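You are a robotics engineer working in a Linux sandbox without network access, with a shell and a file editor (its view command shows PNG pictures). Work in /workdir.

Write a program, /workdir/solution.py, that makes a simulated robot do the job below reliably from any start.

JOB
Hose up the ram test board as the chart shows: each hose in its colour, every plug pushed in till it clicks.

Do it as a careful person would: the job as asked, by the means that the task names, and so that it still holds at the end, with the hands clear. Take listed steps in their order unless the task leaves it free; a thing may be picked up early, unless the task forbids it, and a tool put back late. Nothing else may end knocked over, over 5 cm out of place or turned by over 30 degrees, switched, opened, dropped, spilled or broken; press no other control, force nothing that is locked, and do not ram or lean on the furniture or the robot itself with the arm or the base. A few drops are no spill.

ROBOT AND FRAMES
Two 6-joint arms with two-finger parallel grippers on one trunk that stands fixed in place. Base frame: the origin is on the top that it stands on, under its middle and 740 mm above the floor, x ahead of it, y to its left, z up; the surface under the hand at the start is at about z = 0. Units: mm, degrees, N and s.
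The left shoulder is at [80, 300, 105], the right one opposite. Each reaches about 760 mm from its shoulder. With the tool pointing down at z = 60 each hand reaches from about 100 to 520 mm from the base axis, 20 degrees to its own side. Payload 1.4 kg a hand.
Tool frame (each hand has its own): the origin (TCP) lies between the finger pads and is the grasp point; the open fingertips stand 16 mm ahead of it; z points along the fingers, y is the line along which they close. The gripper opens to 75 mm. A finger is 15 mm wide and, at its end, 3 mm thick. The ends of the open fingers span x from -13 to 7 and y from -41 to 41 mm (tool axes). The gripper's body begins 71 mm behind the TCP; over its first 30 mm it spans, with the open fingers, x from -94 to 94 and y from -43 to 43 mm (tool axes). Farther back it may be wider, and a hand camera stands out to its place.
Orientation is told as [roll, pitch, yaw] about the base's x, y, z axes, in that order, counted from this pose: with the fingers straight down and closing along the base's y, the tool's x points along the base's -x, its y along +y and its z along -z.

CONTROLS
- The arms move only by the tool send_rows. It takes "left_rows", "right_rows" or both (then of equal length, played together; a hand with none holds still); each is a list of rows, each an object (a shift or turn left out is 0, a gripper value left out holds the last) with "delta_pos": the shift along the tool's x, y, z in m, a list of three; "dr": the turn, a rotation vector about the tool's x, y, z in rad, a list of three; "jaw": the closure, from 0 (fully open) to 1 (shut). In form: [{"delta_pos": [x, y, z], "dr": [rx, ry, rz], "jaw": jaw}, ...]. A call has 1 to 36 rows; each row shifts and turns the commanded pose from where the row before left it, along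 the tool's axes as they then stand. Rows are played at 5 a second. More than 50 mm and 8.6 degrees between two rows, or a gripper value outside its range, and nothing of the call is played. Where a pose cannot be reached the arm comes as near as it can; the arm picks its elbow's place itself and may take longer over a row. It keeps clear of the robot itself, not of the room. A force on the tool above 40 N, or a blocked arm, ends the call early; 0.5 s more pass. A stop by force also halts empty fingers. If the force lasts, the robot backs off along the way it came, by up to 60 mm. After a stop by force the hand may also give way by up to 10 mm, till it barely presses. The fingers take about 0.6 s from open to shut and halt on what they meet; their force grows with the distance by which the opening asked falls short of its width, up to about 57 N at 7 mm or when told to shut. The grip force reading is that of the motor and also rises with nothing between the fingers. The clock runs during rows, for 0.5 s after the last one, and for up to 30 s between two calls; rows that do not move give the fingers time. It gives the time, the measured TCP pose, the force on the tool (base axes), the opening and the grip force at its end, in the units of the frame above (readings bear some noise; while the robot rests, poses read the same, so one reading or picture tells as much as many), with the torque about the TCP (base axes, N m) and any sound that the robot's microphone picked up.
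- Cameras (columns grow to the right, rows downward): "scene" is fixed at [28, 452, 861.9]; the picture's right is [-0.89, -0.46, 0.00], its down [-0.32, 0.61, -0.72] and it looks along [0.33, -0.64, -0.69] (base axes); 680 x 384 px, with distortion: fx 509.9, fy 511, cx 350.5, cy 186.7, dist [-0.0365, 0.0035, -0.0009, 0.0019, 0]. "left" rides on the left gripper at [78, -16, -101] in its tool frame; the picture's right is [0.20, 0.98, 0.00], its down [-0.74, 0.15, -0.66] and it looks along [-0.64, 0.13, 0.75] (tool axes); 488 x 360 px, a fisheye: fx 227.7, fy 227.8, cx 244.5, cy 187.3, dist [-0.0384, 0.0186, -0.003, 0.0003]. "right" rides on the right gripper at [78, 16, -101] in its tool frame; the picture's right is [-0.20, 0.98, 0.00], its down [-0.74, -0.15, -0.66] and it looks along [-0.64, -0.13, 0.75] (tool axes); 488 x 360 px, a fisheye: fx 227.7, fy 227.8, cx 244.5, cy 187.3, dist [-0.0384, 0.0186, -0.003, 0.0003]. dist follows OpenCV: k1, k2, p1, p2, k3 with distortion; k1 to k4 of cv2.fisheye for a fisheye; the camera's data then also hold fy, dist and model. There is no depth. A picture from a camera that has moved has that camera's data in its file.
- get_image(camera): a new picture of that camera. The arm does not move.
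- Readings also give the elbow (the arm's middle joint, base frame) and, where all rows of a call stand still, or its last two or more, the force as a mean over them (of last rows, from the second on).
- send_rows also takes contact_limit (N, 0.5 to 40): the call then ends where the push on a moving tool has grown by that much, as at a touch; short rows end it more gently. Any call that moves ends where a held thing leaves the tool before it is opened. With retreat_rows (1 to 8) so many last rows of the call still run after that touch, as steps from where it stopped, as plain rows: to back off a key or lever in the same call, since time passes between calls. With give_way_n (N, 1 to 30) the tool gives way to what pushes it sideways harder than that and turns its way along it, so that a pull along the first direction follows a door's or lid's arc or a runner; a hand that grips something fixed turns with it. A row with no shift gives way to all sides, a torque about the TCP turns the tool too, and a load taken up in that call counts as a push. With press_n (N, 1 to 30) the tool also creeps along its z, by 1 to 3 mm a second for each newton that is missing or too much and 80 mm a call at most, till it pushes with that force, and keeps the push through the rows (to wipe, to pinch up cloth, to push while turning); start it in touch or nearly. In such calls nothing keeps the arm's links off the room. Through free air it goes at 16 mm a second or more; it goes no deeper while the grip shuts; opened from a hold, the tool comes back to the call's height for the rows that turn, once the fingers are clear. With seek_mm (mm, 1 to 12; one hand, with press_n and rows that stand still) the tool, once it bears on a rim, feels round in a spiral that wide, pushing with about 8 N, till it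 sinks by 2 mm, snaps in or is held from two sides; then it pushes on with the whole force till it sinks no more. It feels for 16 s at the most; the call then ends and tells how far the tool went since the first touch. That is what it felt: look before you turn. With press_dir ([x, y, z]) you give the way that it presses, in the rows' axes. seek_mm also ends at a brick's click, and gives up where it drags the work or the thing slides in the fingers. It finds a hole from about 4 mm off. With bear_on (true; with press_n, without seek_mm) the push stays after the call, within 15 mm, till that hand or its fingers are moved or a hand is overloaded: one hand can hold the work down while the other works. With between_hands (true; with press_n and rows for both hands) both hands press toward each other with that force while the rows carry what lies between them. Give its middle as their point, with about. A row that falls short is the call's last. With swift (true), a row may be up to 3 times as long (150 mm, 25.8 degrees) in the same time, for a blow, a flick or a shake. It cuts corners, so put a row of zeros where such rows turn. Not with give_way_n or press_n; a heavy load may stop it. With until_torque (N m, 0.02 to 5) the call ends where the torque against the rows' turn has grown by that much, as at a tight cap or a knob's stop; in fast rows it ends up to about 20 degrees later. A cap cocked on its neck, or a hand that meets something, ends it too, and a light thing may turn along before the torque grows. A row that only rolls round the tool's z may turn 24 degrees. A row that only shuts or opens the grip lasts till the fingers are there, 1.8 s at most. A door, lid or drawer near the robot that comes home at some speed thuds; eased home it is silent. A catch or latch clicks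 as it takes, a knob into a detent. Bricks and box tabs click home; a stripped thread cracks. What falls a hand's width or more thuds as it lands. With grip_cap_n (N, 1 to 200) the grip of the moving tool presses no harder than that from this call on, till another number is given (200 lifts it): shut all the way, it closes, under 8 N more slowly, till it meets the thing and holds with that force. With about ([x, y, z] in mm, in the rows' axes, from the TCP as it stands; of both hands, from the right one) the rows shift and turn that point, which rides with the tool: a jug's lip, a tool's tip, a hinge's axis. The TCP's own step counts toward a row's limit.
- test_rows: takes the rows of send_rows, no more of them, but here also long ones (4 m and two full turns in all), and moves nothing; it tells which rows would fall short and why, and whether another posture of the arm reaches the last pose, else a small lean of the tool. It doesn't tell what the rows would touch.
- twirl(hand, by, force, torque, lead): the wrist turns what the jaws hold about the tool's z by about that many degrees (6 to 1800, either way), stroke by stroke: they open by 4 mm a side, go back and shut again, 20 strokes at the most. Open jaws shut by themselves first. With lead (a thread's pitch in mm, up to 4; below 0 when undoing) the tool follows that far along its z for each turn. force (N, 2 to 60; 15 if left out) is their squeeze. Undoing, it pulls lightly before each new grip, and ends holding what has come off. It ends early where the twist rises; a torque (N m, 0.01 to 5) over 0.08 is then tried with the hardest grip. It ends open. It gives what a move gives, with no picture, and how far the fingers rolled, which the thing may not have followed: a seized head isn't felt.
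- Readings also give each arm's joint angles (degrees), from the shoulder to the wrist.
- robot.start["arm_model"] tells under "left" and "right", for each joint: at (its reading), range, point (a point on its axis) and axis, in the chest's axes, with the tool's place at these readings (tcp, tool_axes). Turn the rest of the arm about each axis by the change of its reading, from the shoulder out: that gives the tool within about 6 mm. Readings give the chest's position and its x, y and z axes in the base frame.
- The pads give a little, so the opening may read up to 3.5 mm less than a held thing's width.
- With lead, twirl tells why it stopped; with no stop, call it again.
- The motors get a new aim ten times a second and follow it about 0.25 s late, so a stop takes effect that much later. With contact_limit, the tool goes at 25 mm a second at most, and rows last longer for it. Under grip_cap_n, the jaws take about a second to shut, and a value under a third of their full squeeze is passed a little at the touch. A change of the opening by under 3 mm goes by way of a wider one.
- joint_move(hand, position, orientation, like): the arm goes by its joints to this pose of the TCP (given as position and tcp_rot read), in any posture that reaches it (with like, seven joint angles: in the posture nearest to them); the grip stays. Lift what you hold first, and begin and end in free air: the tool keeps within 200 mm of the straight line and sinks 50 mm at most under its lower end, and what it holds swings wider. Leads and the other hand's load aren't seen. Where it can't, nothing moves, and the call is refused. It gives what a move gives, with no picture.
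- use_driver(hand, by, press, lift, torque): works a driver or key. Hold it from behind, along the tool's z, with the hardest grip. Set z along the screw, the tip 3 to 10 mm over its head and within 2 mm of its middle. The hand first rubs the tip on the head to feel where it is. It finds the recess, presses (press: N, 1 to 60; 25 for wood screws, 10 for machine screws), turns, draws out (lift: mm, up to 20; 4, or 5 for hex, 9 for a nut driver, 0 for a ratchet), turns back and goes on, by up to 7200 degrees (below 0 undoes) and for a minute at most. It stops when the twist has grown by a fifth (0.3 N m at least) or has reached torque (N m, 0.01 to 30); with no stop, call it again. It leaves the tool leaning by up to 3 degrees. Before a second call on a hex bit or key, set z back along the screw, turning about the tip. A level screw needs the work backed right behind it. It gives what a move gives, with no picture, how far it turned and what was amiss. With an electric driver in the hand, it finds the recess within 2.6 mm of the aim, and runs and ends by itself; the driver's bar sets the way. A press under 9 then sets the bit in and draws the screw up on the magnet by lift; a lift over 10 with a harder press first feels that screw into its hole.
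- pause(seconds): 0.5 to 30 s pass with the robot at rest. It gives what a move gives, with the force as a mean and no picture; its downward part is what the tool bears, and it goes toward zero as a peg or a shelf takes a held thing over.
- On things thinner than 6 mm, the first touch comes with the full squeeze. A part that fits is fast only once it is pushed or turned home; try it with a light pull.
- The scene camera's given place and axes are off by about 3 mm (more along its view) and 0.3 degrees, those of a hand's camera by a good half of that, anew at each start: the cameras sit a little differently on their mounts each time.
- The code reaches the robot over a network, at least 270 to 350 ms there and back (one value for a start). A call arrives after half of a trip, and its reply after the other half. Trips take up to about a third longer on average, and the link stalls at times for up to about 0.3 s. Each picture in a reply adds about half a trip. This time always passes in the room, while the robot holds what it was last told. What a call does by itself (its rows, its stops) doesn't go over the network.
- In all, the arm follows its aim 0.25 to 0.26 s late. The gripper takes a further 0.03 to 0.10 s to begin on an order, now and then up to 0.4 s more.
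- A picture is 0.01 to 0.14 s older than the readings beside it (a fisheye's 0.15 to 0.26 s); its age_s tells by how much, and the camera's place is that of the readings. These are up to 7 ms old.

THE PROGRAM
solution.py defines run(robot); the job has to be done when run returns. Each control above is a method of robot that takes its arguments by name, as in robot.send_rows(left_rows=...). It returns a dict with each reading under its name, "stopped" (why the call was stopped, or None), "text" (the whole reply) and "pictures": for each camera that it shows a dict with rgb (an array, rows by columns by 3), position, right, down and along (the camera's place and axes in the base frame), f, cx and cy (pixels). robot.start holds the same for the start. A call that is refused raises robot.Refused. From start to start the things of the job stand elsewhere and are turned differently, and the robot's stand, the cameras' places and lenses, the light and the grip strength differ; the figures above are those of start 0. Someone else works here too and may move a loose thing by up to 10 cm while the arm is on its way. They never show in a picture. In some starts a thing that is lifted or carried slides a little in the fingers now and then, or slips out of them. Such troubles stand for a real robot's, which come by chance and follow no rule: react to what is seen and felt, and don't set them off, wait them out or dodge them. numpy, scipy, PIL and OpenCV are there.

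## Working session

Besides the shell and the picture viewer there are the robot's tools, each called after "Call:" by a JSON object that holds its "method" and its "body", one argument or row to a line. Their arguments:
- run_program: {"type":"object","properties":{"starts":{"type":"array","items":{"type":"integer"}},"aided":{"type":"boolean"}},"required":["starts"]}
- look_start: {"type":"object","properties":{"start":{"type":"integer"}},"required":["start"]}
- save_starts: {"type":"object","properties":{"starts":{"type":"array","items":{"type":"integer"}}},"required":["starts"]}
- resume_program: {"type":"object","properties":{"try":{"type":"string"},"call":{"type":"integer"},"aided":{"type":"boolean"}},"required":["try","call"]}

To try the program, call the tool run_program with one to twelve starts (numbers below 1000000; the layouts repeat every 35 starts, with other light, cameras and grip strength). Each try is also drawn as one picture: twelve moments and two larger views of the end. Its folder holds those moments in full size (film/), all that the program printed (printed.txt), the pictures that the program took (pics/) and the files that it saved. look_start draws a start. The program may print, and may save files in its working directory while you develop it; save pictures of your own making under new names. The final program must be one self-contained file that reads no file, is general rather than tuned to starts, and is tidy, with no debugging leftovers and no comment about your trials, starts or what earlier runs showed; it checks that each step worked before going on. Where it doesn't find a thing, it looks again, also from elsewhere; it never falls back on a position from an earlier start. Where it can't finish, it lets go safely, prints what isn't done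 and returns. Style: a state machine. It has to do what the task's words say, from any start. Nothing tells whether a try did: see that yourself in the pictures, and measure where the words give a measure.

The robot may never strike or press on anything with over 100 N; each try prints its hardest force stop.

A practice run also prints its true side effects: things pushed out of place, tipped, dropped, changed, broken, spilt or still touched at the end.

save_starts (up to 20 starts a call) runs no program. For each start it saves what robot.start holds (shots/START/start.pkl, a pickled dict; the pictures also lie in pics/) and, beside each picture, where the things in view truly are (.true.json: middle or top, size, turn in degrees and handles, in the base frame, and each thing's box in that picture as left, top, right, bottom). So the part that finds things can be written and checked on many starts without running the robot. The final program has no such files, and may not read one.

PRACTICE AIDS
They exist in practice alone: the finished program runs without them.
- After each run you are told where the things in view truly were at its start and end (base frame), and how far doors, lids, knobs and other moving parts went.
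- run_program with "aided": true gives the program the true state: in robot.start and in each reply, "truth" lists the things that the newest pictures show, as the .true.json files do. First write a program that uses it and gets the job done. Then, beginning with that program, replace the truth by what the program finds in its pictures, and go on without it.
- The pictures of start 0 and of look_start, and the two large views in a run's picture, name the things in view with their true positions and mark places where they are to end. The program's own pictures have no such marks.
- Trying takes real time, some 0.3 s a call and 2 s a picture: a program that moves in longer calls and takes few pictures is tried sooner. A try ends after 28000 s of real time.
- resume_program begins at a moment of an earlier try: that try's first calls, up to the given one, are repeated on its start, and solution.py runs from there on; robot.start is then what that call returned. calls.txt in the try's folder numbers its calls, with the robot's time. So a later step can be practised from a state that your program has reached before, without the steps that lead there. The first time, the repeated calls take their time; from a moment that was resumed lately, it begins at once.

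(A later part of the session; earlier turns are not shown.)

Call:
{"method": "run_program", "body": {
  "starts": [35,39,40,41,42,43,44,45,47,51,56,64],
  "aided": true
}}

```text
start 35: the program ran to its end; ended at 911 s after 241 calls; force stops 0; side effects: hose orange is still touched; picture: runs/016_start35/film.png
truly, at the start (base frame, mm): black air hose middle [341.0, -47.0, 5.0]; black hose plug middle [176.0, -68.0, 7.0], turned -84.0 degrees; black hose plug middle [506.0, -32.0, 7.0], turned -84.0 degrees; blue air hose middle [393.0, 16.0, 5.0]; blue hose plug middle [230.0, -14.0, 8.0], turned -80.0 degrees; blue hose plug middle [556.0, 46.0, 8.0], turned -80.0 degrees; orange air hose middle [331.0, -490.0, 5.0]; orange hose plug middle [168.0, -461.0, 8.0], turned -100.0 degrees; orange hose plug middle [494.0, -520.0, 8.0], turned -100.0 degrees; blue air hose middle [337.0, -574.0, 5.0]; blue hose plug middle [172.0, -585.0, 8.0], turned -87.0 degrees; blue hose plug middle [503.0, -563.0, 8.0], turned -86.0 degrees; orange air hose middle [271.0, -620.0, 5.0]; orange hose plug middle [109.0, -584.0, 8.0], turned -103.0 degrees; orange hose plug middle [433.0, -655.0, 8.0], turned -102.0 degrees; new gas diffuser middle [405.0, 355.0, 14.0], turned 90.0 degrees
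truly, at the end (base frame, mm): black air hose middle [343.0, -158.0, 140.0]; black hose plug middle [330.0, -124.0, 56.0], turned -94.0 degrees; black hose plug middle [330.0, -215.0, 55.0], turned 137.0 degrees; blue air hose middle [393.0, 16.0, 5.0]; blue hose plug middle [230.0, -14.0, 8.0], turned -80.0 degrees; blue hose plug middle [556.0, 46.0, 8.0], turned -80.0 degrees; orange air hose middle [331.0, -490.0, 5.0]; orange hose plug middle [168.0, -461.0, 8.0], turned -100.0 degrees; orange hose plug middle [494.0, -520.0, 8.0], turned -100.0 degrees; blue air hose middle [337.0, -574.0, 4.0]; blue hose plug middle [172.0, -584.0, 8.0], turned -87.0 degrees; blue hose plug middle [503.0, -563.0, 8.0], turned -86.0 degrees; orange air hose middle [292.0, -446.0, 266.0]; orange hose plug middle [269.0, -532.0, 219.0], turned -10.0 degrees; orange hose plug middle [296.0, -386.0, 155.0], turned -33.0 degrees; wooden tip block middle [315.0, 355.0, 7.0], turned -90.0 degrees
search: there is no free way for the arm
hand_over: the fingers did not shut on the plug alone
hand_over: the fingers did not shut on the plug alone
hand_over: the fingers did not shut on the plug alone
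hand_over: the hanging plug cannot be reached
plug_first: a move was cut short
plug_first: a move was cut short
Not done: the orange hose from B1 to NOSE1
Not done: the blue hose from A1 to TAIL1
Not done: the blue hose from A2 to TAIL2
Not done: the orange hose from B2 to NOSE2

start 39: the program ran to its end; ended at 1314 s after 335 calls; force stops 0; side effects: none; picture: runs/016_start39/film.png
truly, at the start (base frame, mm): black air hose middle [449.0, 209.0, 5.0]; black hose plug middle [288.0, 168.0, 7.0], turned -77.0 degrees; black hose plug middle [611.0, 245.0, 7.0], turned -77.0 degrees; blue air hose middle [343.0, 202.0, 5.0]; blue hose plug middle [182.0, 162.0, 8.0], turned -76.0 degrees; blue hose plug middle [503.0, 243.0, 8.0], turned -76.0 degrees; orange air hose middle [505.0, -310.0, 5.0]; orange hose plug middle [342.0, -281.0, 8.0], turned -100.0 degrees; orange hose plug middle [668.0, -340.0, 8.0], turned -100.0 degrees; blue air hose middle [502.0, -390.0, 5.0]; blue hose plug middle [338.0, -363.0, 8.0], turned -99.0 degrees; blue hose plug middle [665.0, -416.0, 8.0], turned -99.0 degrees; orange air hose middle [337.0, -449.0, 5.0]; orange hose plug middle [180.0, -396.0, 8.0], turned -109.0 degrees; orange hose plug middle [494.0, -502.0, 8.0], turned -109.0 degrees; new gas diffuser middle [405.0, 555.0, 14.0], turned 90.0 degrees
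truly, at the end (base frame, mm): black air hose middle [340.0, 28.0, 142.0]; black hose plug middle [330.0, 75.0, 55.0], turned 55.0 degrees; black hose plug middle [330.0, -16.0, 56.0], turned -84.0 degrees; blue air hose middle [342.0, 202.0, 4.0]; blue hose plug middle [182.0, 161.0, 8.0], turned -75.0 degrees; blue hose plug middle [503.0, 243.0, 8.0], turned -76.0 degrees; orange air hose middle [296.0, 58.0, 31.0]; orange hose plug middle [270.0, 168.0, 10.0], turned 93.0 degrees; orange hose plug middle [233.0, -84.0, 10.0], turned 153.0 degrees; blue air hose middle [502.0, -390.0, 5.0]; blue hose plug middle [338.0, -363.0, 8.0], turned -99.0 degrees; blue hose plug middle [665.0, -416.0, 8.0], turned -99.0 degrees; orange air hose middle [337.0, -449.0, 5.0]; orange hose plug middle [180.0, -396.0, 8.0], turned -109.0 degrees; orange hose plug middle [494.0, -502.0, 8.0], turned -109.0 degrees; new contact tip middle [315.0, 555.0, 26.0], turned 90.0 degrees
hand_over: the plug has slipped from the left hand
hand_over: there is no free way for the arm
hand_over: the fingers did not shut on the plug alone
hand_over: a move was cut short
hand_over: the fingers did not shut on the plug alone
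show: there is no free way for the arm
hand_over: the fingers did not shut on the plug alone
hand_over: the fingers did not shut on the plug alone
Not done: the orange hose from B1 to NOSE1
Not done: the blue hose from A1 to TAIL1
Not done: the blue hose from A2 to TAIL2
Not done: the orange hose from B2 to NOSE2

start 40: the program ran to its end; ended at 795 s after 202 calls; force stops 0; side effects: none; picture: runs/016_start40/film.png
truly, at the start (base frame, mm): black air hose middle [311.0, 288.0, 5.0]; black hose plug middle [151.0, 329.0, 7.0], turned -105.0 degrees; black hose plug middle [471.0, 241.0, 7.0], turned -106.0 degrees; blue air hose middle [486.0, 343.0, 5.0]; blue hose plug middle [327.0, 390.0, 8.0], turned -106.0 degrees; blue hose plug middle [645.0, 296.0, 8.0], turned -106.0 degrees; orange air hose middle [298.0, -174.0, 6.0]; orange hose plug middle [145.0, -111.0, 7.0], turned -119.0 degrees; orange hose plug middle [458.0, -213.0, 7.0], turned -97.0 degrees; blue air hose middle [270.0, -217.0, 5.0]; blue hose plug middle [108.0, -182.0, 8.0], turned -102.0 degrees; blue hose plug middle [432.0, -251.0, 8.0], turned -102.0 degrees; orange air hose middle [269.0, -344.0, 5.0]; orange hose plug middle [112.0, -397.0, 8.0], turned -71.0 degrees; orange hose plug middle [426.0, -292.0, 8.0], turned -72.0 degrees; hose chart middle [629.0, 35.0, 133.0], turned -90.0 degrees
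truly, at the end (base frame, mm): black air hose middle [243.0, -50.0, 6.0]; black hose plug middle [227.0, 90.0, 8.0], turned -137.0 degrees; blue air hose middle [486.0, 343.0, 5.0]; blue hose plug middle [327.0, 390.0, 8.0], turned -106.0 degrees; blue hose plug middle [645.0, 296.0, 8.0], turned -106.0 degrees; orange air hose middle [298.0, -174.0, 5.0]; orange hose plug middle [145.0, -111.0, 8.0], turned -119.0 degrees; orange hose plug middle [458.0, -214.0, 7.0], turned -98.0 degrees; blue air hose middle [270.0, -217.0, 4.0]; blue hose plug middle [108.0, -182.0, 8.0], turned -102.0 degrees; blue hose plug middle [432.0, -251.0, 8.0], turned -102.0 degrees; orange air hose middle [269.0, -344.0, 5.0]; orange hose plug middle [112.0, -397.0, 8.0], turned -71.0 degrees; orange hose plug middle [426.0, -292.0, 8.0], turned -72.0 degrees; hose chart middle [629.0, 35.0, 133.0], turned -90.0 degrees
pick: the plug cannot be reached
show: there is no free way for the arm
hand_over: the fingers did not shut on the plug alone
hand_over: the fingers did not shut on the plug alone
hand_over: the black plug has moved
show: the black plug is not where it was expected
hand_over: the fingers did not shut on the plug alone
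finish: there is no free way for the arm
Not done: the black hose from OUT to P
Not done: the orange hose from B1 to NOSE1
Not done: the blue hose from A1 to TAIL1
Not done: the blue hose from A2 to TAIL2
Not done: the orange hose from B2 to NOSE2

start 41: the program ran to its end; ended at 1015 s after 280 calls; force stops 0; side effects: none; picture: runs/016_start41/film.png
truly, at the start (base frame, mm): black air hose middle [303.0, -14.0, 5.0]; black hose plug middle [144.0, -59.0, 7.0], turned -76.0 degrees; black hose plug middle [464.0, 25.0, 7.0], turned -76.0 degrees; blue air hose middle [489.0, 100.0, 5.0]; blue hose plug middle [332.0, 154.0, 8.0], turned -109.0 degrees; blue hose plug middle [646.0, 47.0, 8.0], turned -109.0 degrees; orange air hose middle [388.0, -429.0, 5.0]; orange hose plug middle [224.0, -404.0, 8.0], turned -99.0 degrees; orange hose plug middle [551.0, -455.0, 8.0], turned -99.0 degrees; blue air hose middle [280.0, -501.0, 5.0]; blue hose plug middle [116.0, -483.0, 8.0], turned -96.0 degrees; blue hose plug middle [445.0, -519.0, 8.0], turned -96.0 degrees; orange air hose middle [401.0, -597.0, 5.0]; orange hose plug middle [238.0, -569.0, 8.0], turned -100.0 degrees; orange hose plug middle [564.0, -626.0, 8.0], turned -100.0 degrees; new gas diffuser middle [405.0, 405.0, 14.0], turned 90.0 degrees
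truly, at the end (base frame, mm): black air hose middle [345.0, -119.0, 141.0]; black hose plug middle [330.0, -74.0, 56.0], turned -100.0 degrees; black hose plug middle [330.0, -166.0, 55.0], turned 151.0 degrees; blue air hose middle [489.0, 100.0, 5.0]; blue hose plug middle [332.0, 154.0, 8.0], turned -109.0 degrees; blue hose plug middle [646.0, 47.0, 8.0], turned -109.0 degrees; orange air hose middle [388.0, -429.0, 5.0]; orange hose plug middle [224.0, -404.0, 8.0], turned -99.0 degrees; orange hose plug middle [551.0, -455.0, 8.0], turned -99.0 degrees; blue air hose middle [280.0, -501.0, 5.0]; blue hose plug middle [116.0, -483.0, 8.0], turned -96.0 degrees; blue hose plug middle [445.0, -519.0, 8.0], turned -96.0 degrees; orange air hose middle [191.0, -94.0, 4.0]; orange hose plug middle [294.0, 32.0, 8.0], turned -34.0 degrees; orange hose plug middle [61.0, -181.0, 8.0], turned -75.0 degrees; new gas diffuser middle [405.0, 405.0, 14.0], turned 90.0 degrees
hand_over: the fingers did not shut on the plug alone
hand_over: the fingers did not shut on the plug alone
hand_over: the fingers did not shut on the plug alone
hand_over: the fingers did not shut on the plug alone
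hand_over: the fingers did not shut on the plug alone
hand_over: the fingers did not shut on the plug alone
show: a move was cut short
Not done: the orange hose from B1 to NOSE1
Not done: the blue hose from A1 to TAIL1
Not done: the blue hose from A2 to TAIL2
Not done: the orange hose from B2 to NOSE2

start 42: the program ran to its end; ended at 1401 s after 363 calls; force stops 0; side effects: hose blue a is still touched; picture: runs/016_start42/film.png
truly, at the start (base frame, mm): black air hose middle [304.0, 123.0, 6.0]; black hose plug middle [138.0, 114.0, 7.0], turned -90.0 degrees; black hose plug middle [469.0, 136.0, 7.0], turned -83.0 degrees; blue air hose middle [240.0, 112.0, 4.0]; blue hose plug middle [84.0, 58.0, 8.0], turned -71.0 degrees; blue hose plug middle [397.0, 167.0, 8.0], turned -71.0 degrees; orange air hose middle [113.0, -298.0, 5.0]; orange hose plug middle [-48.0, -262.0, 8.0], turned -103.0 degrees; orange hose plug middle [275.0, -335.0, 8.0], turned -103.0 degrees; blue air hose middle [268.0, -391.0, 4.0]; blue hose plug middle [105.0, -420.0, 8.0], turned -80.0 degrees; blue hose plug middle [431.0, -361.0, 8.0], turned -80.0 degrees; orange air hose middle [141.0, -398.0, 5.0]; orange hose plug middle [-24.0, -410.0, 8.0], turned -86.0 degrees; orange hose plug middle [307.0, -395.0, 9.0], turned -92.0 degrees; hose chart middle [481.0, -115.0, 133.0], turned -90.0 degrees
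truly, at the end (base frame, mm): black air hose middle [190.0, -17.0, 143.0]; black hose plug middle [180.0, 26.0, 55.0], turned -93.0 degrees; black hose plug middle [181.0, -65.0, 56.0], turned 68.0 degrees; blue air hose middle [237.0, 102.0, 276.0]; blue hose plug middle [327.0, 114.0, 331.0], turned 63.0 degrees; blue hose plug middle [223.0, 119.0, 231.0], turned -53.0 degrees; orange air hose middle [113.0, -298.0, 5.0]; orange hose plug middle [-48.0, -262.0, 8.0], turned -103.0 degrees; orange hose plug middle [275.0, -335.0, 8.0], turned -103.0 degrees; blue air hose middle [267.0, -394.0, 4.0]; blue hose plug middle [104.0, -421.0, 8.0], turned -83.0 degrees; blue hose plug middle [430.0, -361.0, 8.0], turned -77.0 degrees; orange air hose middle [235.0, -82.0, 135.0]; orange hose plug middle [180.0, -149.0, 55.0], turned 16.0 degrees; orange hose plug middle [290.0, -14.0, 56.0], turned -105.0 degrees; hose chart middle [481.0, -115.0, 133.0], turned -90.0 degrees
show: the black plug is not where it was expected
plug_first: a move was cut short
plug_first: the plug does not go into NOSE1
hand_over: the fingers did not shut on the plug alone
show: a move was cut short

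start 43: the program ran to its end; ended at 1294 s after 350 calls; force stops 0; side effects: none; picture: runs/016_start43/film.png
truly, at the start (base frame, mm): black air hose middle [221.0, 64.0, 5.0]; black hose plug middle [55.0, 67.0, 7.0], turned -92.0 degrees; black hose plug middle [387.0, 55.0, 7.0], turned -93.0 degrees; blue air hose middle [149.0, 141.0, 5.0]; blue hose plug middle [-14.0, 168.0, 8.0], turned -99.0 degrees; blue hose plug middle [313.0, 115.0, 8.0], turned -99.0 degrees; orange air hose middle [389.0, -426.0, 5.0]; orange hose plug middle [224.0, -413.0, 8.0], turned -95.0 degrees; blue air hose middle [178.0, -412.0, 5.0]; blue hose plug middle [14.0, -437.0, 8.0], turned -81.0 degrees; blue hose plug middle [342.0, -386.0, 8.0], turned -81.0 degrees; orange air hose middle [219.0, -488.0, 5.0]; orange hose plug middle [54.0, -492.0, 8.0], turned -89.0 degrees; orange hose plug middle [385.0, -485.0, 8.0], turned -89.0 degrees; new gas diffuser middle [305.0, 455.0, 14.0], turned 90.0 degrees; new contact tip middle [215.0, 455.0, 26.0], turned 90.0 degrees
truly, at the end (base frame, mm): black air hose middle [291.0, -340.0, 36.0]; black hose plug middle [186.0, -387.0, 11.0], turned -77.0 degrees; black hose plug middle [282.0, -206.0, 20.0], turned 1.0 degrees; blue air hose middle [149.0, 141.0, 4.0]; blue hose plug middle [-15.0, 168.0, 8.0], turned -99.0 degrees; blue hose plug middle [313.0, 115.0, 8.0], turned -99.0 degrees; orange air hose middle [389.0, -426.0, 5.0]; orange hose plug middle [224.0, -413.0, 8.0], turned -95.0 degrees; orange hose plug middle [554.0, -439.0, 8.0], turned -95.0 degrees; blue air hose middle [178.0, -413.0, 4.0]; blue hose plug middle [342.0, -386.0, 8.0], turned -80.0 degrees; orange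 air hose middle [214.0, -8.0, 14.0]; orange hose plug middle [152.0, -146.0, 9.0], turned -48.0 degrees; orange hose plug middle [325.0, 58.0, 8.0], turned -116.0 degrees; torch leaflet middle [529.0, 595.0, 133.0], turned -90.0 degrees; hose chart middle [529.0, -165.0, 133.0], turned -90.0 degrees
plug_first: a move was cut short
plug_first: a move was cut short
plug_first: a move was cut short
hand_over: there is no free way for the arm
hand_over: the fingers did not shut on the plug alone
hand_over: the orange plug has moved
hand_over: the orange plug has moved
hand_over: the fingers did not shut on the plug alone
hand_over: the fingers did not shut on the plug alone
hand_over: there is no free way for the arm
Not done: the orange hose from B1 to NOSE1
Not done: the blue hose from A1 to TAIL1
Not done: the blue hose from A2 to TAIL2
Not done: the orange hose from B2 to NOSE2

start 44: the program ran to its end; ended at 1404 s after 386 calls; force stops 0; side effects: hose blue a is still touched; picture: runs/016_start44/film.png
truly, at the start (base frame, mm): black air hose middle [455.0, 300.0, 5.0]; black hose plug middle [290.0, 296.0, 7.0], turned -90.0 degrees; black hose plug middle [621.0, 297.0, 7.0], turned -90.0 degrees; blue air hose middle [322.0, 367.0, 5.0]; blue hose plug middle [158.0, 347.0, 8.0], turned -83.0 degrees; blue hose plug middle [487.0, 388.0, 8.0], turned -83.0 degrees; orange air hose middle [252.0, -149.0, 6.0]; orange hose plug middle [91.0, -110.0, 7.0], turned -107.0 degrees; orange hose plug middle [415.0, -181.0, 7.0], turned -99.0 degrees; blue air hose middle [362.0, -211.0, 6.0]; blue hose plug middle [204.0, -160.0, 7.0], turned -107.0 degrees; blue hose plug middle [519.0, -265.0, 7.0], turned -107.0 degrees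; orange air hose middle [431.0, -255.0, 7.0]; orange hose plug middle [269.0, -289.0, 7.0], turned -74.0 degrees; orange hose plug middle [596.0, -242.0, 7.0], turned -92.0 degrees; new contact tip middle [315.0, 655.0, 26.0], turned 90.0 degrees
truly, at the end (base frame, mm): black air hose middle [345.0, 133.0, 141.0]; black hose plug middle [330.0, 175.0, 55.0], turned -120.0 degrees; black hose plug middle [331.0, 85.0, 56.0], turned 148.0 degrees; blue air hose middle [262.0, 68.0, 313.0]; blue hose plug middle [338.0, 21.0, 311.0], turned -60.0 degrees; blue hose plug middle [270.0, 86.0, 183.0], turned 88.0 degrees; orange air hose middle [391.0, 71.0, 135.0]; orange hose plug middle [331.0, 0.0, 56.0], turned -66.0 degrees; orange hose plug middle [439.0, 136.0, 57.0], turned -24.0 degrees; blue air hose middle [362.0, -211.0, 6.0]; blue hose plug middle [204.0, -160.0, 7.0], turned -107.0 degrees; orange air hose middle [431.0, -255.0, 7.0]; orange hose plug middle [269.0, -289.0, 7.0], turned -74.0 degrees; orange hose plug middle [596.0, -242.0, 7.0], turned -92.0 degrees; hose chart middle [621.0, 27.0, 133.0], turned -93.0 degrees
hand_over: the fingers did not shut on the plug alone
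plug_first: the plug does not go into NOSE1
hand_over: the fingers did not shut on the plug alone
hand_over: the fingers did not shut on the plug alone
hand_over: the fingers did not shut on the plug alone

start 45: the program ran to its end; ended at 1404 s after 368 calls; force stops 0; side effects: hose blue b is still touched; picture: runs/016_start45/film.png
truly, at the start (base frame, mm): black air hose middle [504.0, 289.0, 5.0]; black hose plug middle [347.0, 235.0, 7.0], turned -72.0 degrees; black hose plug middle [662.0, 338.0, 7.0], turned -72.0 degrees; blue air hose middle [297.0, 360.0, 5.0]; blue hose plug middle [142.0, 302.0, 8.0], turned -69.0 degrees; blue hose plug middle [452.0, 419.0, 8.0], turned -69.0 degrees; orange air hose middle [343.0, -180.0, 5.0]; orange hose plug middle [184.0, -134.0, 8.0], turned -106.0 degrees; orange hose plug middle [502.0, -227.0, 8.0], turned -106.0 degrees; blue air hose middle [461.0, -192.0, 6.0]; blue hose plug middle [296.0, -184.0, 8.0], turned -90.0 degrees; blue hose plug middle [627.0, -205.0, 7.0], turned -93.0 degrees; orange air hose middle [390.0, -344.0, 5.0]; orange hose plug middle [228.0, -312.0, 8.0], turned -101.0 degrees; orange hose plug middle [552.0, -377.0, 8.0], turned -101.0 degrees; hose chart middle [629.0, 35.0, 133.0], turned -90.0 degrees
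truly, at the end (base frame, mm): black air hose middle [343.0, 135.0, 141.0]; black hose plug middle [330.0, 176.0, 55.0], turned -110.0 degrees; black hose plug middle [330.0, 85.0, 55.0], turned 128.0 degrees; blue air hose middle [297.0, 360.0, 5.0]; blue hose plug middle [142.0, 302.0, 8.0], turned -69.0 degrees; blue hose plug middle [452.0, 419.0, 8.0], turned -69.0 degrees; orange air hose middle [384.0, 79.0, 132.0]; orange hose plug middle [440.0, 137.0, 57.0], turned 71.0 degrees; orange hose plug middle [330.0, 1.0, 56.0], turned 175.0 degrees; blue air hose middle [262.0, -186.0, 253.0]; blue hose plug middle [278.0, -198.0, 108.0], turned 115.0 degrees; blue hose plug middle [160.0, -195.0, 286.0], turned 57.0 degrees; orange air hose middle [390.0, -344.0, 5.0]; orange hose plug middle [228.0, -312.0, 8.0], turned -101.0 degrees; orange hose plug middle [552.0, -377.0, 8.0], turned -101.0 degrees; hose chart middle [629.0, 35.0, 133.0], turned -90.0 degrees
plug_first: the plug does not go into NOSE1
show: there is no free way for the arm
hand_over: there is no free way for the arm
show: a move was cut short
hand_over: the hanging plug cannot be reached
plug_first: a move was cut short

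start 47: the program ran to its end; ended at 1406 s after 372 calls; force stops 0; side effects: hose blue a is still touched; hose blue b is still touched; hose blue is still touched; picture: runs/016_start47/film.png
truly, at the start (base frame, mm): black air hose middle [327.0, 249.0, 5.0]; black hose plug middle [176.0, 181.0, 7.0], turned -65.0 degrees; black hose plug middle [484.0, 303.0, 7.0], turned -73.0 degrees; blue air hose middle [392.0, 346.0, 5.0]; blue hose plug middle [229.0, 317.0, 8.0], turned -80.0 degrees; blue hose plug middle [556.0, 375.0, 8.0], turned -80.0 degrees; orange air hose middle [322.0, -178.0, 7.0]; orange hose plug middle [163.0, -130.0, 7.0], turned 74.0 degrees; orange hose plug middle [479.0, -230.0, 7.0], turned 70.0 degrees; blue air hose middle [306.0, -200.0, 4.0]; blue hose plug middle [141.0, -207.0, 8.0], turned -89.0 degrees; blue hose plug middle [471.0, -187.0, 8.0], turned -86.0 degrees; orange air hose middle [403.0, -313.0, 5.0]; orange hose plug middle [238.0, -328.0, 8.0], turned -85.0 degrees; orange hose plug middle [568.0, -299.0, 8.0], turned -85.0 degrees; hose chart middle [610.0, 28.0, 133.0], turned -91.0 degrees
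truly, at the end (base frame, mm): black air hose middle [348.0, 139.0, 139.0]; black hose plug middle [329.0, 176.0, 56.0], turned -76.0 degrees; black hose plug middle [331.0, 85.0, 56.0], turned 136.0 degrees; blue air hose middle [386.0, 49.0, 143.0]; blue hose plug middle [330.0, 43.0, 55.0], turned -101.0 degrees; blue hose plug middle [440.0, 57.0, 55.0], turned -14.0 degrees; orange air hose middle [393.0, 61.0, 134.0]; orange hose plug middle [439.0, 136.0, 57.0], turned -132.0 degrees; orange hose plug middle [329.0, 0.0, 56.0], turned 21.0 degrees; blue air hose middle [360.0, -12.0, 173.0]; blue hose plug middle [431.0, 6.0, 65.0], turned -18.0 degrees; blue hose plug middle [314.0, -31.0, 115.0], turned -165.0 degrees; orange air hose middle [403.0, -313.0, 5.0]; orange hose plug middle [238.0, -328.0, 8.0], turned -85.0 degrees; orange hose plug middle [568.0, -299.0, 8.0], turned -85.0 degrees; hose chart middle [610.0, 28.0, 133.0], turned -91.0 degrees
show: a move was cut short
hand_over: the fingers did not shut on the plug alone

start 51: the program ran to its end; ended at 1402 s after 370 calls; force stops 0; side effects: hose blue a is still touched; hose blue b is still touched; hose blue is still touched; picture: runs/016_start51/film.png
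truly, at the start (base frame, mm): black air hose middle [356.0, 187.0, 9.0]; black hose plug middle [202.0, 247.0, 7.0], turned -115.0 degrees; black hose plug middle [515.0, 139.0, 8.0], turned -104.0 degrees; blue air hose middle [294.0, 141.0, 4.0]; blue hose plug middle [136.0, 91.0, 8.0], turned -74.0 degrees; blue hose plug middle [451.0, 194.0, 8.0], turned -72.0 degrees; orange air hose middle [328.0, -344.0, 6.0]; orange hose plug middle [162.0, -341.0, 7.0], turned -91.0 degrees; orange hose plug middle [494.0, -352.0, 7.0], turned -92.0 degrees; blue air hose middle [433.0, -384.0, 4.0]; blue hose plug middle [269.0, -408.0, 8.0], turned -84.0 degrees; orange air hose middle [394.0, -407.0, 8.0]; orange hose plug middle [229.0, -385.0, 8.0], turned 88.0 degrees; orange hose plug middle [555.0, -444.0, 8.0], turned 75.0 degrees; new gas diffuser middle [355.0, 505.0, 14.0], turned 90.0 degrees; new contact tip middle [265.0, 505.0, 26.0], turned 90.0 degrees
truly, at the end (base frame, mm): black air hose middle [287.0, -17.0, 144.0]; black hose plug middle [280.0, 26.0, 56.0], turned -94.0 degrees; black hose plug middle [281.0, -66.0, 57.0], turned 49.0 degrees; blue air hose middle [343.0, -85.0, 139.0]; blue hose plug middle [280.0, -107.0, 55.0], turned -70.0 degrees; blue hose plug middle [391.0, -93.0, 56.0], turned -76.0 degrees; orange air hose middle [328.0, -344.0, 6.0]; orange hose plug middle [162.0, -341.0, 7.0], turned -91.0 degrees; orange hose plug middle [494.0, -352.0, 7.0], turned -92.0 degrees; blue air hose middle [313.0, -143.0, 176.0]; blue hose plug middle [388.0, -143.0, 65.0], turned -24.0 degrees; blue hose plug middle [264.0, -148.0, 123.0], turned -113.0 degrees; orange air hose middle [347.0, -77.0, 133.0]; orange hose plug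 middle [390.0, -14.0, 56.0], turned 163.0 degrees; orange hose plug middle [280.0, -149.0, 55.0], turned 115.0 degrees; hose chart middle [579.0, -115.0, 133.0], turned -90.0 degrees
search: a move was cut short
search: no black plug is to be seen within reach
plug_first: a move was cut short
hand_over: the blue plug is not where it was expected

start 56: the program ran to its end; ended at 1405 s after 384 calls; force stops 0; side effects: hose blue b is still touched; hose blue is still touched; picture: runs/016_start56/film.png
truly, at the start (base frame, mm): black air hose middle [440.0, 201.0, 5.0]; black hose plug middle [288.0, 137.0, 7.0], turned -66.0 degrees; black hose plug middle [601.0, 236.0, 7.0], turned -84.0 degrees; blue air hose middle [288.0, 173.0, 7.0]; blue hose plug middle [123.0, 172.0, 7.0], turned -85.0 degrees; blue hose plug middle [454.0, 162.0, 8.0], turned -96.0 degrees; orange air hose middle [298.0, -337.0, 9.0]; orange hose plug middle [139.0, -385.0, 7.0], turned -160.0 degrees; orange hose plug middle [459.0, -297.0, 8.0], turned 10.0 degrees; blue air hose middle [383.0, -310.0, 4.0]; blue hose plug middle [220.0, -279.0, 8.0], turned -102.0 degrees; blue hose plug middle [547.0, -335.0, 8.0], turned -97.0 degrees; orange air hose middle [316.0, -343.0, 6.0]; orange hose plug middle [160.0, -288.0, 7.0], turned -108.0 degrees; orange hose plug middle [466.0, -414.0, 7.0], turned -118.0 degrees; new gas diffuser middle [405.0, 555.0, 14.0], turned 90.0 degrees
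truly, at the end (base frame, mm): black air hose middle [348.0, 35.0, 139.0]; black hose plug middle [330.0, 75.0, 55.0], turned -94.0 degrees; black hose plug middle [330.0, -16.0, 56.0], turned 155.0 degrees; blue air hose middle [388.0, -42.0, 141.0]; blue hose plug middle [330.0, -57.0, 56.0], turned 112.0 degrees; blue hose plug middle [440.0, -43.0, 55.0], turned 164.0 degrees; orange air hose middle [336.0, -364.0, 6.0]; orange hose plug middle [171.0, -376.0, 7.0], turned -82.0 degrees; orange hose plug middle [500.0, -382.0, 7.0], turned -101.0 degrees; blue air hose middle [384.0, -110.0, 140.0]; blue hose plug middle [440.0, -97.0, 55.0], turned -16.0 degrees; blue hose plug middle [330.0, -141.0, 55.0], turned -110.0 degrees; orange air hose middle [380.0, -34.0, 135.0]; orange hose plug middle [330.0, -99.0, 55.0], turned 56.0 degrees; orange hose plug middle [439.0, 37.0, 56.0], turned -151.0 degrees; hose chart middle [620.0, -72.0, 133.0], turned -90.0 degrees
pick: the blue plug is not where it was expected
plug_first: the plug does not go into TAIL2

start 64: the program ran to its end; ended at 999 s after 260 calls; force stops 0; side effects: none; picture: runs/016_start64/film.png
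truly, at the start (base frame, mm): black air hose middle [135.0, 249.0, 5.0]; black hose plug middle [-26.0, 288.0, 7.0], turned -105.0 degrees; black hose plug middle [295.0, 204.0, 8.0], turned -108.0 degrees; blue air hose middle [282.0, 221.0, 5.0]; blue hose plug middle [119.0, 190.0, 8.0], turned -79.0 degrees; blue hose plug middle [445.0, 252.0, 8.0], turned -79.0 degrees; orange air hose middle [149.0, -211.0, 5.0]; orange hose plug middle [-10.0, -166.0, 8.0], turned -106.0 degrees; orange hose plug middle [309.0, -256.0, 8.0], turned -106.0 degrees; blue air hose middle [308.0, -346.0, 5.0]; blue hose plug middle [153.0, -288.0, 8.0], turned -110.0 degrees; blue hose plug middle [463.0, -404.0, 8.0], turned -111.0 degrees; orange air hose middle [170.0, -369.0, 5.0]; orange hose plug middle [4.0, -378.0, 8.0], turned -87.0 degrees; orange hose plug middle [335.0, -362.0, 8.0], turned -88.0 degrees; hose chart middle [479.0, -15.0, 133.0], turned -90.0 degrees
truly, at the end (base frame, mm): black air hose middle [133.0, 115.0, 115.0]; black hose plug middle [179.0, 36.0, 57.0], turned 175.0 degrees; black hose plug middle [121.0, 177.0, 20.0], turned -32.0 degrees; blue air hose middle [281.0, 213.0, 6.0]; blue hose plug middle [123.0, 163.0, 7.0], turned -69.0 degrees; blue hose plug middle [443.0, 248.0, 7.0], turned -79.0 degrees; orange air hose middle [149.0, -211.0, 5.0]; orange hose plug middle [-10.0, -166.0, 8.0], turned -106.0 degrees; orange hose plug middle [309.0, -256.0, 8.0], turned -106.0 degrees; blue air hose middle [308.0, -346.0, 5.0]; blue hose plug middle [153.0, -288.0, 8.0], turned -110.0 degrees; blue hose plug middle [463.0, -404.0, 8.0], turned -111.0 degrees; orange air hose middle [170.0, -369.0, 5.0]; orange hose plug middle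 [4.0, -378.0, 8.0], turned -87.0 degrees; orange hose plug middle [335.0, -362.0, 8.0], turned -88.0 degrees; new contact tip middle [165.0, 605.0, 26.0], turned 90.0 degrees
hand_over: a pose is out of reach
plug_second: the plug does not go into OUT
pick: the black plug is not where it was expected
pick: the fingers did not shut on the plug alone
pick: the plug cannot be reached
pick: the black plug is not where it was expected
pick: the fingers did not shut on the plug alone
Not done: the black hose from OUT to P
Not done: the orange hose from B1 to NOSE1
Not done: the blue hose from A1 to TAIL1
Not done: the blue hose from A2 to TAIL2
Not done: the orange hose from B2 to NOSE2
```

```bash
cd /workdir; cut -c1-230 runs/016_start41/log.txt | sed -n 1,110p
```

```text
[0 0] STATE find_board ('black', 'OUT', 'P') [] 
[7 28] STATE calibrate ('black', 'OUT', 'P') [] 
[24 87] STATE calibrate ('black', 'OUT', 'P') [] 
[44 154] STATE pick ('black', 'OUT', 'P') [] 
[44 154]   inspect left [146.7 -57.4   7.5] hd 15
[48 167]   found [144.8 -59.6  10.4] off [-1.9 -2.2  2.9] hd 17 tilt 86 scores [0.83, 0.86] truth black [-0.8  0.6 -3.4] tilt 92 yaw -76.0
[50 175]   exact [ 0.1 -0.4 -0.8] 3.6 [0.82, 0.84, 0.86, 0.86]
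[50 175]   exact [ 0.3  0.1 -0. ] 0.6 [0.87]
[53 186]   take left op 15.0 hd 15 slant 56 at [-6.   0.  11.4] tipz -0.0 crowd 1.09
[55 194] STATE show ('black', 'OUT', 'P') ['left'] 
[57 206]   inspect right [211.8 -46.5  73.8] hd 0
[65 230]   found [262.6 -49.2  95.8] off [50.9 -2.7 22. ] hd 92 tilt 12 scores [0.91, 0.87] truth black [-1.6  2.2 -1.8] tilt 6 yaw 170.0
[65 230]   held [240.3  92.4 259.7] x_z -0.28 rise 67 drift [-2.9 51.7 20.4]
[65 230] STATE hand_over ('black', 'OUT', 'P') ['left'] 
[68 259]   inspect right [224.9 -63.2  75.3] hd 0
[72 271]   found [222.8 -55.1  69.9] off [-2.1  8.1 -5.4] hd 93 tilt 2 scores [0.93, 0.81] truth black [-0.8  0.1 -2.9] tilt 6 yaw 166.0
[72 271]   held [208.8  84.2 236.6] x_z -0.29 rise 66 drift [-8.9 47.8 17.7]
[74 278]   exact [ 0.4 -0.6 -1.6] 2.0 [0.9, 0.82, 0.95, 0.95]
[78 292]   take right op 13.4 hd 83 slant 56 at [-6.2  0.   6.9] tipz 57.6 crowd 0.24
[78 292]   twist 0 holder at [208.6  84.6 236.4] rise 66 hd -124
[78 292] STATE plug_first ('black', 'OUT', 'P') ['left', 'right'] 
[85 311]   PORT P right hd 60 slant 56 crowd 0.00 hover [ 0.7 -0.3  8.1] lean [ 0.5 -0.3] op 13.1  truth [ 1.7 -0.9  0.9] z 73.0 tilt 1
[86 319]    felt 9 [-2.2  1.7 -4.3] lean [ 1.1 -0.9] op 13.1 
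[87 324]    push 14 [-1.9  1.1 -8.7] lean [ 0.8 -0.3] op 13.1 snap
[89 328] STATE plug_second ('black', 'OUT', 'P') ['left'] P
[97 351]   PORT OUT left hd -35 slant 56 crowd 0.00 hover [-0.5  1.   7.2] lean [ 0.8 -0.4] op 15.0  truth [-4.1 -0.6 -0.2] z 71.0 tilt 4
[98 360]    felt 9 [ 3.2 -0.9 -1.2] lean [0. 0.] op 15.0 
[99 365]    push 14 [ 3.4 -0.7 -8.7] lean [0.7 0.3] op 15.0 snap
[114 408] STATE pick ('orange', 'B1', 'NOSE1') [] 
[114 408]   inspect right [ 238.8 -569.4    7.5] hd -9
[118 421]   found [ 238.  -570.3    9. ] off [-0.8 -0.9  1.5] hd -10 tilt 94 scores [0.94, 0.96] truth orang [ 0.   1.3 -1. ] tilt 91 yaw -100.0
[120 428]   exact [-0.2  0.1 -1.2] 2.9 [0.92, 0.95, 0.89, 0.89]
[120 428]   exact [ 0.1  0.  -0. ] 0.1 [0.89]
[125 444]   take right op 13.1 hd -10 slant 94 at [-4.1  0.  11.9] tipz 2.6 crowd 1.28
[127 452] STATE show ('orange', 'B1', 'NOSE1') ['right'] 
[130 470]   inspect left [212.3  20.3  78.4] hd 0
[134 484]   found [173.4  13.8  87.4] off [-38.8  -6.5   9. ] hd -59 tilt 6 scores [0.78, 0.75] truth orang [-0.4  1.2 -2.4] tilt 5 yaw 84.0
[134 484]   held [ 274.6 -113.7  296.4] x_z -0.54 rise 38 drift [11.5 38.6  9.8]
[134 484] STATE hand_over ('orange', 'B1', 'NOSE1') ['right'] 
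[134 484]   inspect left [172.4  15.6  86.8] hd 0
[138 498]   found [173.6  14.4  86.7] off [ 1.1 -1.3 -0. ] hd -49 tilt 7 scores [0.78, 0.75] truth orang [-0.6  0.6 -1.7] tilt 5 yaw 83.0
[138 498]   held [ 273.9 -113.5  296.8] x_z -0.54 rise 38 drift [11.8 37.8  8.8]
[140 507]   exact [-0.3  0.7  0.4] 0.1 [0.76, 0.75, 0.94, 0.94]
[144 520]   take left op 13.2 hd -128 slant 56 at [-6.2  0.   6.6] tipz 75.8 crowd 0.35
[144 520]   twist 0 holder at [ 273.9 -113.5  296.2] rise 38 hd 128
[144 520] STATE let_go ('orange', 'B1', 'NOSE1') ['left', 'right'] 
[149 549] STATE show ('orange', 'B1', 'NOSE1') ['left'] 
[152 567]   inspect right [247.4 -10.8  81. ] hd 0
[156 582]   found [227.7 -14.9  81.3] off [-19.8  -4.1   0.3] hd 52 tilt 7 scores [0.76, 0.76] truth orang [-0.7 -0.1  0.7] tilt 7 yaw 59.0
[156 582]   held [131.3 -92.5 335.3] x_z -0.31 rise 6 drift [-21.2   6.3   2. ]
[156 582] STATE hand_over ('orange', 'B1', 'NOSE1') ['left'] 
[156 582]   inspect right [225.9 -17.1  79.9] hd 0
[160 597]   found [226.8 -15.6  82.2] off [0.9 1.5 2.3] hd 49 tilt 7 scores [0.81, 0.9] truth orang [-0.8  0.6 -1.2] tilt 7 yaw 59.0
[160 597]   held [131.2 -92.  335.1] x_z -0.30 rise 6 drift [-22.4   6.    3.1]
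[162 604]   exact [-0.4  0.8 -0.4] 0.2 [0.78, 0.9, 0.91, 0.91]
[169 624]   take right op 39.7 hd 68 
[169 624]   SETBACK hand_over the fingers did not shut on the plug alone line [1400, 1642, 1288] ['take', 'take']
[169 624] STATE show ('orange', 'B1', 'NOSE1') ['left'] 
[172 640]   inspect right [241.3 -88.2 138.5] hd 0
[176 653]   found [220.1 -90.  146.8] off [-21.2  -1.8   8.3] hd 58 tilt 8 scores [0.93, 0.95] truth orang [-2.1  2.  -1.8] tilt 6 yaw 59.0
[176 653]   held [ 125.4 -175.8  386.5] x_z -0.40 rise 13 drift [-20.5   9.6   8.6]
[176 653] STATE hand_over ('orange', 'B1', 'NOSE1') ['left'] 
[176 653]   inspect right [217.9 -93.4 147. ] hd 0
[180 665]   found [219.6 -89.6 145.9] off [ 1.7  3.8 -1.1] hd 47 tilt 6 scores [0.93, 0.93] truth orang [-2.6  0.6 -0.9] tilt 6 yaw 59.0
[180 665]   held [ 125.4 -175.5  387. ] x_z -0.40 rise 13 drift [-20.1  10.7   7.2]
[182 672]   exact [-0.6 -0.6  0.5] 1.2 [0.93, 0.88, 0.86, 0.86]
[188 690]   take right op 40.1 hd 87 
[188 690]   SETBACK hand_over the fingers did not shut on the plug alone line [1400, 1642, 1288] ['take', 'take']
[188 690] STATE show ('orange', 'B1', 'NOSE1') ['left'] 
[191 705]   inspect right [251.4  13.2  88.3] hd 0
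[195 717]   found [222.4  17.3 101.9] off [-29.    4.2  13.6] hd 57 tilt 8 scores [0.77, 0.81] truth orang [-0.4  0.7  0.1] tilt 6 yaw 67.0
[195 717]   held [151.9 -94.6 324.3] x_z -0.52 rise 24 drift [-20.9  22.4  14.2]
[195 717] STATE hand_over ('orange', 'B1', 'NOSE1') ['left'] 
[195 717]   inspect right [220.6  15.5 101.8] hd 0
[199 731]   found [222.4  17.6 102.1] off [1.8 2.2 0.3] hd 45 tilt 7 scores [0.81, 0.91] truth orang [-0.4  1.4 -0.1] tilt 6 yaw 67.0
[199 731]   held [152.  -94.6 323.7] x_z -0.52 rise 24 drift [-20.1  23.1  15. ]
[201 738]   exact [-0.  0.  0.] 0.1 [0.81, 0.91, 0.96, 0.96]
[208 758]   take right op 39.8 hd -255 
[208 758]   SETBACK hand_over the fingers did not shut on the plug alone line [1400, 1642, 1288] ['take', 'take']
[208 758] STATE show ('orange', 'B1', 'NOSE1') ['left'] 
[211 776]   inspect right [274.   35.7 153.9] hd 0
[215 786]   found [257.1  55.6 178.4] off [-16.9  19.9  24.5] hd 5 tilt 5 scores [0.92, 0.87] truth orang [-2.1 -1.6  0.6] tilt 4 yaw 27.0
[215 786]   held [126.6  18.2 351.6] x_z -0.21 rise 50 drift [-16.8  20.9  24.3]
[215 786] STATE hand_over ('orange', 'B1', 'NOSE1') ['left'] 
[215 786]   inspect right [255.3  55.8 178.8] hd 0
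[219 800]   found [256.8  52.9 179.7] off [ 1.5 -2.9  0.9] hd 34 tilt 6 scores [0.81, 0.95] truth orang [-1.8  1.1 -0.7] tilt 4 yaw 27.0
[219 800]   held [127.1  18.4 352.1] x_z -0.21 rise 50 drift [-17.9  16.8  24.9]
[221 807]   exact [-0.2  0.5  0.2] 0.2 [0.8, 0.93, 0.94, 0.94]
[228 827]   take right op 39.8 hd 59 
[228 827]   SETBACK hand_over the fingers did not shut on the plug alone line [1400, 1642, 1288] ['take', 'take']
[228 827] STATE show ('orange', 'B1', 'NOSE1') ['left'] 
[231 843]   inspect right [235.7   7.  135.5] hd 0
[235 855]   found [223.   -2.9 139.5] off [-12.7  -9.9   4. ] hd 50 tilt 2 scores [0.78, 0.83] truth orang [-2.  -0.1 -1.5] tilt 7 yaw 80.0
[235 855]   held [ 150.4 -110.1  383.4] x_z -0.20 rise 10 drift [-16.5   3.7   4.8]
[235 855] STATE hand_over ('orange', 'B1', 'NOSE1') ['left'] 
[235 855]   inspect right [222.5  -3.6 138.7] hd 0
[239 868]   found [222.6  -3.1 139.7] off [0.1 0.4 0.9] hd 80 tilt 7 scores [0.92, 0.83] truth orang [-1.6  1.1 -0.7] tilt 6 yaw 80.0
[239 868]   held [ 150.4 -110.1  383.4] x_z -0.20 rise 10 drift [-18.5   2.6   5.1]
[241 875]   exact [ 0.  -0.1  0. ] 0.6 [0.92, 0.82, 0.96, 0.96]
[248 895]   take right op 40.2 hd -256 
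[248 895]   SETBACK hand_over the fingers did not shut on the plug alone line [1400, 1642, 1288] ['take', 'take']
[248 895] STATE show ('orange', 'B1', 'NOSE1') ['left'] 
[251 910]   inspect right [240.5 -32.9 116.5] hd 0
[257 930]   found [218.8 -33.7 118. ] off [-21.7  -0.8   1.5] hd 49 tilt 6 scores [0.91, 0.95] truth orang [-1.8 -0.3 -1. ] tilt 7 yaw 57.0
[257 930]   held [ 119.5 -101.1  378.8] x_z -0.33 rise 1 drift [-21.8   8.3   2.4]
[257 930] STATE hand_over ('orange', 'B1', 'NOSE1') ['left'] 
[257 930]   inspect right [217.4 -35.4 117.3] hd 0
[261 946]   found [218.1 -34.4 117.9] off [0.8 1.  0.6] hd 56 tilt 9 scores [0.86, 0.9] truth orang [-1.1  1.4 -0.9] tilt 7 yaw 57.0
[261 946]   held [ 119.  -100.6  379.5] x_z -0.33 rise 1 drift [-23.4   6.5   1.8]
[263 954]   exact [-0.   0.1  0.2] 1.5 [0.85, 0.9, 0.97, 0.97]
```

```bash
cd /workdir; sed -n 140,172p runs/016_start41/calls.txt | cut -c1-260; ls runs/016_start41 | head -20; ls runs/016_start41/film
```

```text
140 507.2 s get_image
141 511.3 s send_rows
142 514.6 s send_rows
143 518.5 s send_rows
144 520.2 s send_rows
145 531.2 s send_rows
146 537.7 s send_rows
147 545.8 s send_rows
148 547.5 s send_rows
149 549.4 s send_rows
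150 557.5 s send_rows
151 562.1 s send_rows
152 567.0 s pause
153 574.1 s send_rows
154 574.5 s get_image
155 581.6 s send_rows
156 582.0 s get_image
157 589.7 s send_rows
158 590.1 s get_image
159 596.8 s send_rows
160 597.1 s get_image
161 603.9 s send_rows
162 604.3 s get_image
163 608.4 s send_rows
164 611.7 s send_rows
165 615.0 s send_rows
166 618.7 s send_rows
167 620.4 s send_rows
168 622.1 s send_rows
169 624.1 s send_rows
170 630.3 s send_rows
171 634.9 s send_rows
172 639.8 s pause
calls.txt
dq.pkl
film
film.png
log.txt
pics
pics.pkl
printed.txt
snap_101.pkl
snap_103.pkl
snap_106.pkl
snap_108.pkl
snap_110.pkl
snap_112.pkl
snap_114.pkl
snap_127.pkl
snap_134.pkl
snap_144.pkl
snap_149.pkl
snap_156.pkl
00_0s.png
01_40s.png
02_72s.png
03_112s.png
04_154s.png
05_230s.png
06_297s.png
07_428s.png
08_538s.png
09_743s.png
10_868s.png
11_1015s.png
```

```bash
cd /workdir; for s in 35 39 40 42 43 44 45 47 51 56 64; do echo == $s; grep -B3 "did not shut" runs/016_start$s/log.txt | grep -E "exact|take|held" | cut -c1-120; done | head -120
```

```text
== 35
[148 549]   held [130.9 -91.2 339.4] x_z -0.25 rise 15 drift [-11.   -3.6  17.2]
[150 557]   exact [1.1 0.1 3.5] 3.0 [0.57, 0.63, 0.78, 0.78]
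[155 570]   take right op 39.9 hd 76 
[155 570]   SETBACK hand_over the fingers did not shut on the plug alone line [1400, 1642, 1288] ['take', 'take']
[170 632]   held [115.2 -78.7 320.9] x_z -0.31 rise 10 drift [-18.4  -8.7  12.9]
[172 641]   exact [-4.1  5.5 -4.5] 1.9 [0.13, 0.9, 0.9, 0.9]
[178 658]   take right op 40.0 hd 70 
[178 658]   SETBACK hand_over the fingers did not shut on the plug alone line [1400, 1642, 1288] ['take', 'take']
[190 712]   held [ 147.5 -120.9  346.2] x_z -0.20 rise 1 drift [-9.4 -6.5 11.9]
[192 720]   exact [-2.1 -3.4  3. ] 7.4 [0.87, 0.6, 0.67, 0.67]
[197 734]   take right op 40.2 hd -249 
[197 734]   SETBACK hand_over the fingers did not shut on the plug alone line [1400, 1642, 1288] ['take', 'take']
== 39
[248 960]   exact [-2.4  3.7 -2. ] 0.5 [0.77, 0.85, 0.63, 0.63]
[254 977]   take right op 39.8 hd 37 
[254 977]   SETBACK hand_over the fingers did not shut on the plug alone line [1400, 1642, 1288] ['take', 'take']
[284 1123]   held [ 102.5 -163.7  337. ] x_z -0.18 rise -4 drift [28.5 -1.9 26.7]
[288 1142]   exact [-0.5  0.6 -1.5] 0.5 [0.86, 0.85, 0.91, 0.91]
[293 1156]   take right op 40.0 hd 86 
[293 1156]   SETBACK hand_over the fingers did not shut on the plug alone line [1400, 1642, 1288] ['take', 'take']
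[304 1202]   held [137.6 -96.6 349.6] x_z -0.29 rise 3 drift [36.5  9.1 34. ]
[306 1210]   exact [-1.5 -2.4  1.8] 1.1 [0.83, 0.91, 0.83, 0.83]
[311 1224]   take right op 40.0 hd 60 
[311 1224]   SETBACK hand_over the fingers did not shut on the plug alone line [1400, 1642, 1288] ['take', 'take']
[323 1274]   held [123.2 -93.1 330.8] x_z -0.34 rise 10 drift [30.6  6.1 38.1]
[325 1283]   exact [-0.2 -0.7  0.8] 0.7 [0.9, 0.92, 0.79, 0.79]
[331 1299]   take right op 39.7 hd 58 
[331 1299]   SETBACK hand_over the fingers did not shut on the plug alone line [1400, 1642, 1288] ['take', 'take']
== 40
[122 485]   held [330.8 -15.2 312.5] x_z -0.34 rise 42 drift [ 3.3 11.6  5.9]
[124 496]   exact [0.6 0.3 0.9] 2.1 [0.83, 0.88, 0.79, 0.79]
[130 514]   take left op 40.1 hd -45 
[130 514]   SETBACK hand_over the fingers did not shut on the plug alone line [1400, 1642, 1288] ['take', 'take']
[141 556]   held [272.9 -64.4 297.7] x_z -0.36 rise 49 drift [0.2 9.6 4.4]
[143 566]   exact [-0.4 -0.   0.3] 4.1 [0.85, 0.7, 0.55, 0.55]
[150 586]   take left op 40.1 hd -51 
[150 586]   SETBACK hand_over the fingers did not shut on the plug alone line [1400, 1642, 1288] ['take', 'take']
[190 749]   held [275.5 -39.3 265.7] x_z -0.33 rise 57 drift [-6.9  3.9  0.5]
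[193 771]   exact [0.4 0.9 1.1] 2.0 [0.58, 0.81, 0.89, 0.89]
[200 792]   take left op 40.3 hd -29 
[200 792]   SETBACK hand_over the fingers did not shut on the plug alone line [1400, 1642, 1288] ['take', 'take']
== 42
[316 1189]   held [ 173.9 -274.5  363.5] x_z -0.27 rise -6 drift [ 3.4 26.3 -1.2]
[318 1195]   exact [-1.7  0.8  0.9] 3.7 [0.86, 0.77, 0.66, 0.66]
[324 1212]   take right op 39.7 hd 24 
[324 1212]   SETBACK hand_over the fingers did not shut on the plug alone line [1400, 1642, 1288] ['take', 'take']
== 43
[249 903]   held [121.1 -21.4 345. ] x_z -0.20 rise 36 drift [26.5  2.5 15. ]
[252 918]   exact [ 0.1  1.3 -0.9] 1.1 [0.74, 0.72, 0.64, 0.64]
[259 938]   take right op 40.2 hd 19 
[259 938]   SETBACK hand_over the fingers did not shut on the plug alone line [1400, 1642, 1288] ['take', 'take']
[300 1110]   held [176.8 -32.8 362.8] x_z -0.20 rise 22 drift [24.  13.8 12.5]
[302 1122]   exact [ 0.2  0.6 -1.1] 4.3 [0.56, 0.7, 0.59, 0.59]
[309 1142]   take right op 39.9 hd 41 
[309 1142]   SETBACK hand_over the fingers did not shut on the plug alone line [1400, 1642, 1288] ['take', 'take']
[324 1196]   held [132.1 -22.5 368.8] x_z -0.28 rise 23 drift [22.3 11.  11.8]
[326 1208]   exact [ 0.4  1.8 -1.1] 1.1 [0.74, 0.67, 0.65, 0.65]
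[333 1228]   take right op 39.9 hd 18 
[333 1228]   SETBACK hand_over the fingers did not shut on the plug alone line [1400, 1642, 1288] ['take', 'take']
== 44
[136 463]   held [ 179.9 -195.5  330.9] x_z -0.23 rise 39 drift [-6.  46.9 -1.9]
[138 469]   exact [ 0.3 -0.  -0.3] 0.2 [0.77, 0.77, 0.91, 0.91]
[144 486]   take right op 40.1 hd 36 
[144 486]   SETBACK hand_over the fingers did not shut on the plug alone line [1400, 1642, 1288] ['take', 'take']
[309 1097]   held [294.   26.7 401.7] x_z -0.60 rise -37 drift [  6.2 -31.6  -0.4]
[311 1106]   exact [ 0.  -0.6  0.8] 3.4 [0.75, 0.79, 0.83, 0.83]
[318 1126]   take right op 39.9 hd 39 
[318 1126]   SETBACK hand_over the fingers did not shut on the plug alone line [1400, 1642, 1288] ['take', 'take']
[329 1180]   held [276.5 -24.9 397.4] x_z -0.59 rise -27 drift [ 11.2 -32.9   1.4]
[331 1186]   exact [-0.  -0.1  0.2] 0.9 [0.79, 0.8, 0.83, 0.83]
[337 1203]   take right op 40.1 hd 27 
[337 1203]   SETBACK hand_over the fingers did not shut on the plug alone line [1400, 1642, 1288] ['take', 'take']
[348 1251]   held [220.2 -37.5 414.9] x_z -0.50 rise -48 drift [  2.7 -33.5   2.3]
[350 1258]   exact [-0.4  0.4 -1.3] 0.7 [0.79, 0.78, 0.89, 0.89]
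[356 1275]   take right op 40.2 hd 41 
[356 1275]   SETBACK hand_over the fingers did not shut on the plug alone line [1400, 1642, 1288] ['take', 'take']
== 45
== 47
[269 1013]   held [ 164.1 -165.7  307.8] x_z -0.35 rise 19 drift [ 6.2 28.3  9.4]
[272 1025]   exact [ 0.2 -1.  -1.5] 2.6 [0.7, 0.83, 0.71, 0.71]
[277 1039]   take right op 40.2 hd 60 
[277 1039]   SETBACK hand_over the fingers did not shut on the plug alone line [1400, 1642, 1288] ['take', 'take']
== 51
== 56
== 64
[211 785]   exact [-0.9 -2.1  2.1] 21.9 [0.56, 0.54, 0.69, 0.69]
[216 799]   take right op 26.9 hd 22 
[216 799]   SETBACK pick the fingers did not shut on the plug alone line [1302, 1642, 1288] ['take', 'take']
[253 972]   exact [-0.2 -1.1 -0.6] 12.5 [0.63, 0.7, 0.59, 0.59]
[259 993]   take right op 27.2 hd -257 
[259 993]   SETBACK pick the fingers did not shut on the plug alone line [1302, 1642, 1288] ['take', 'take']
```

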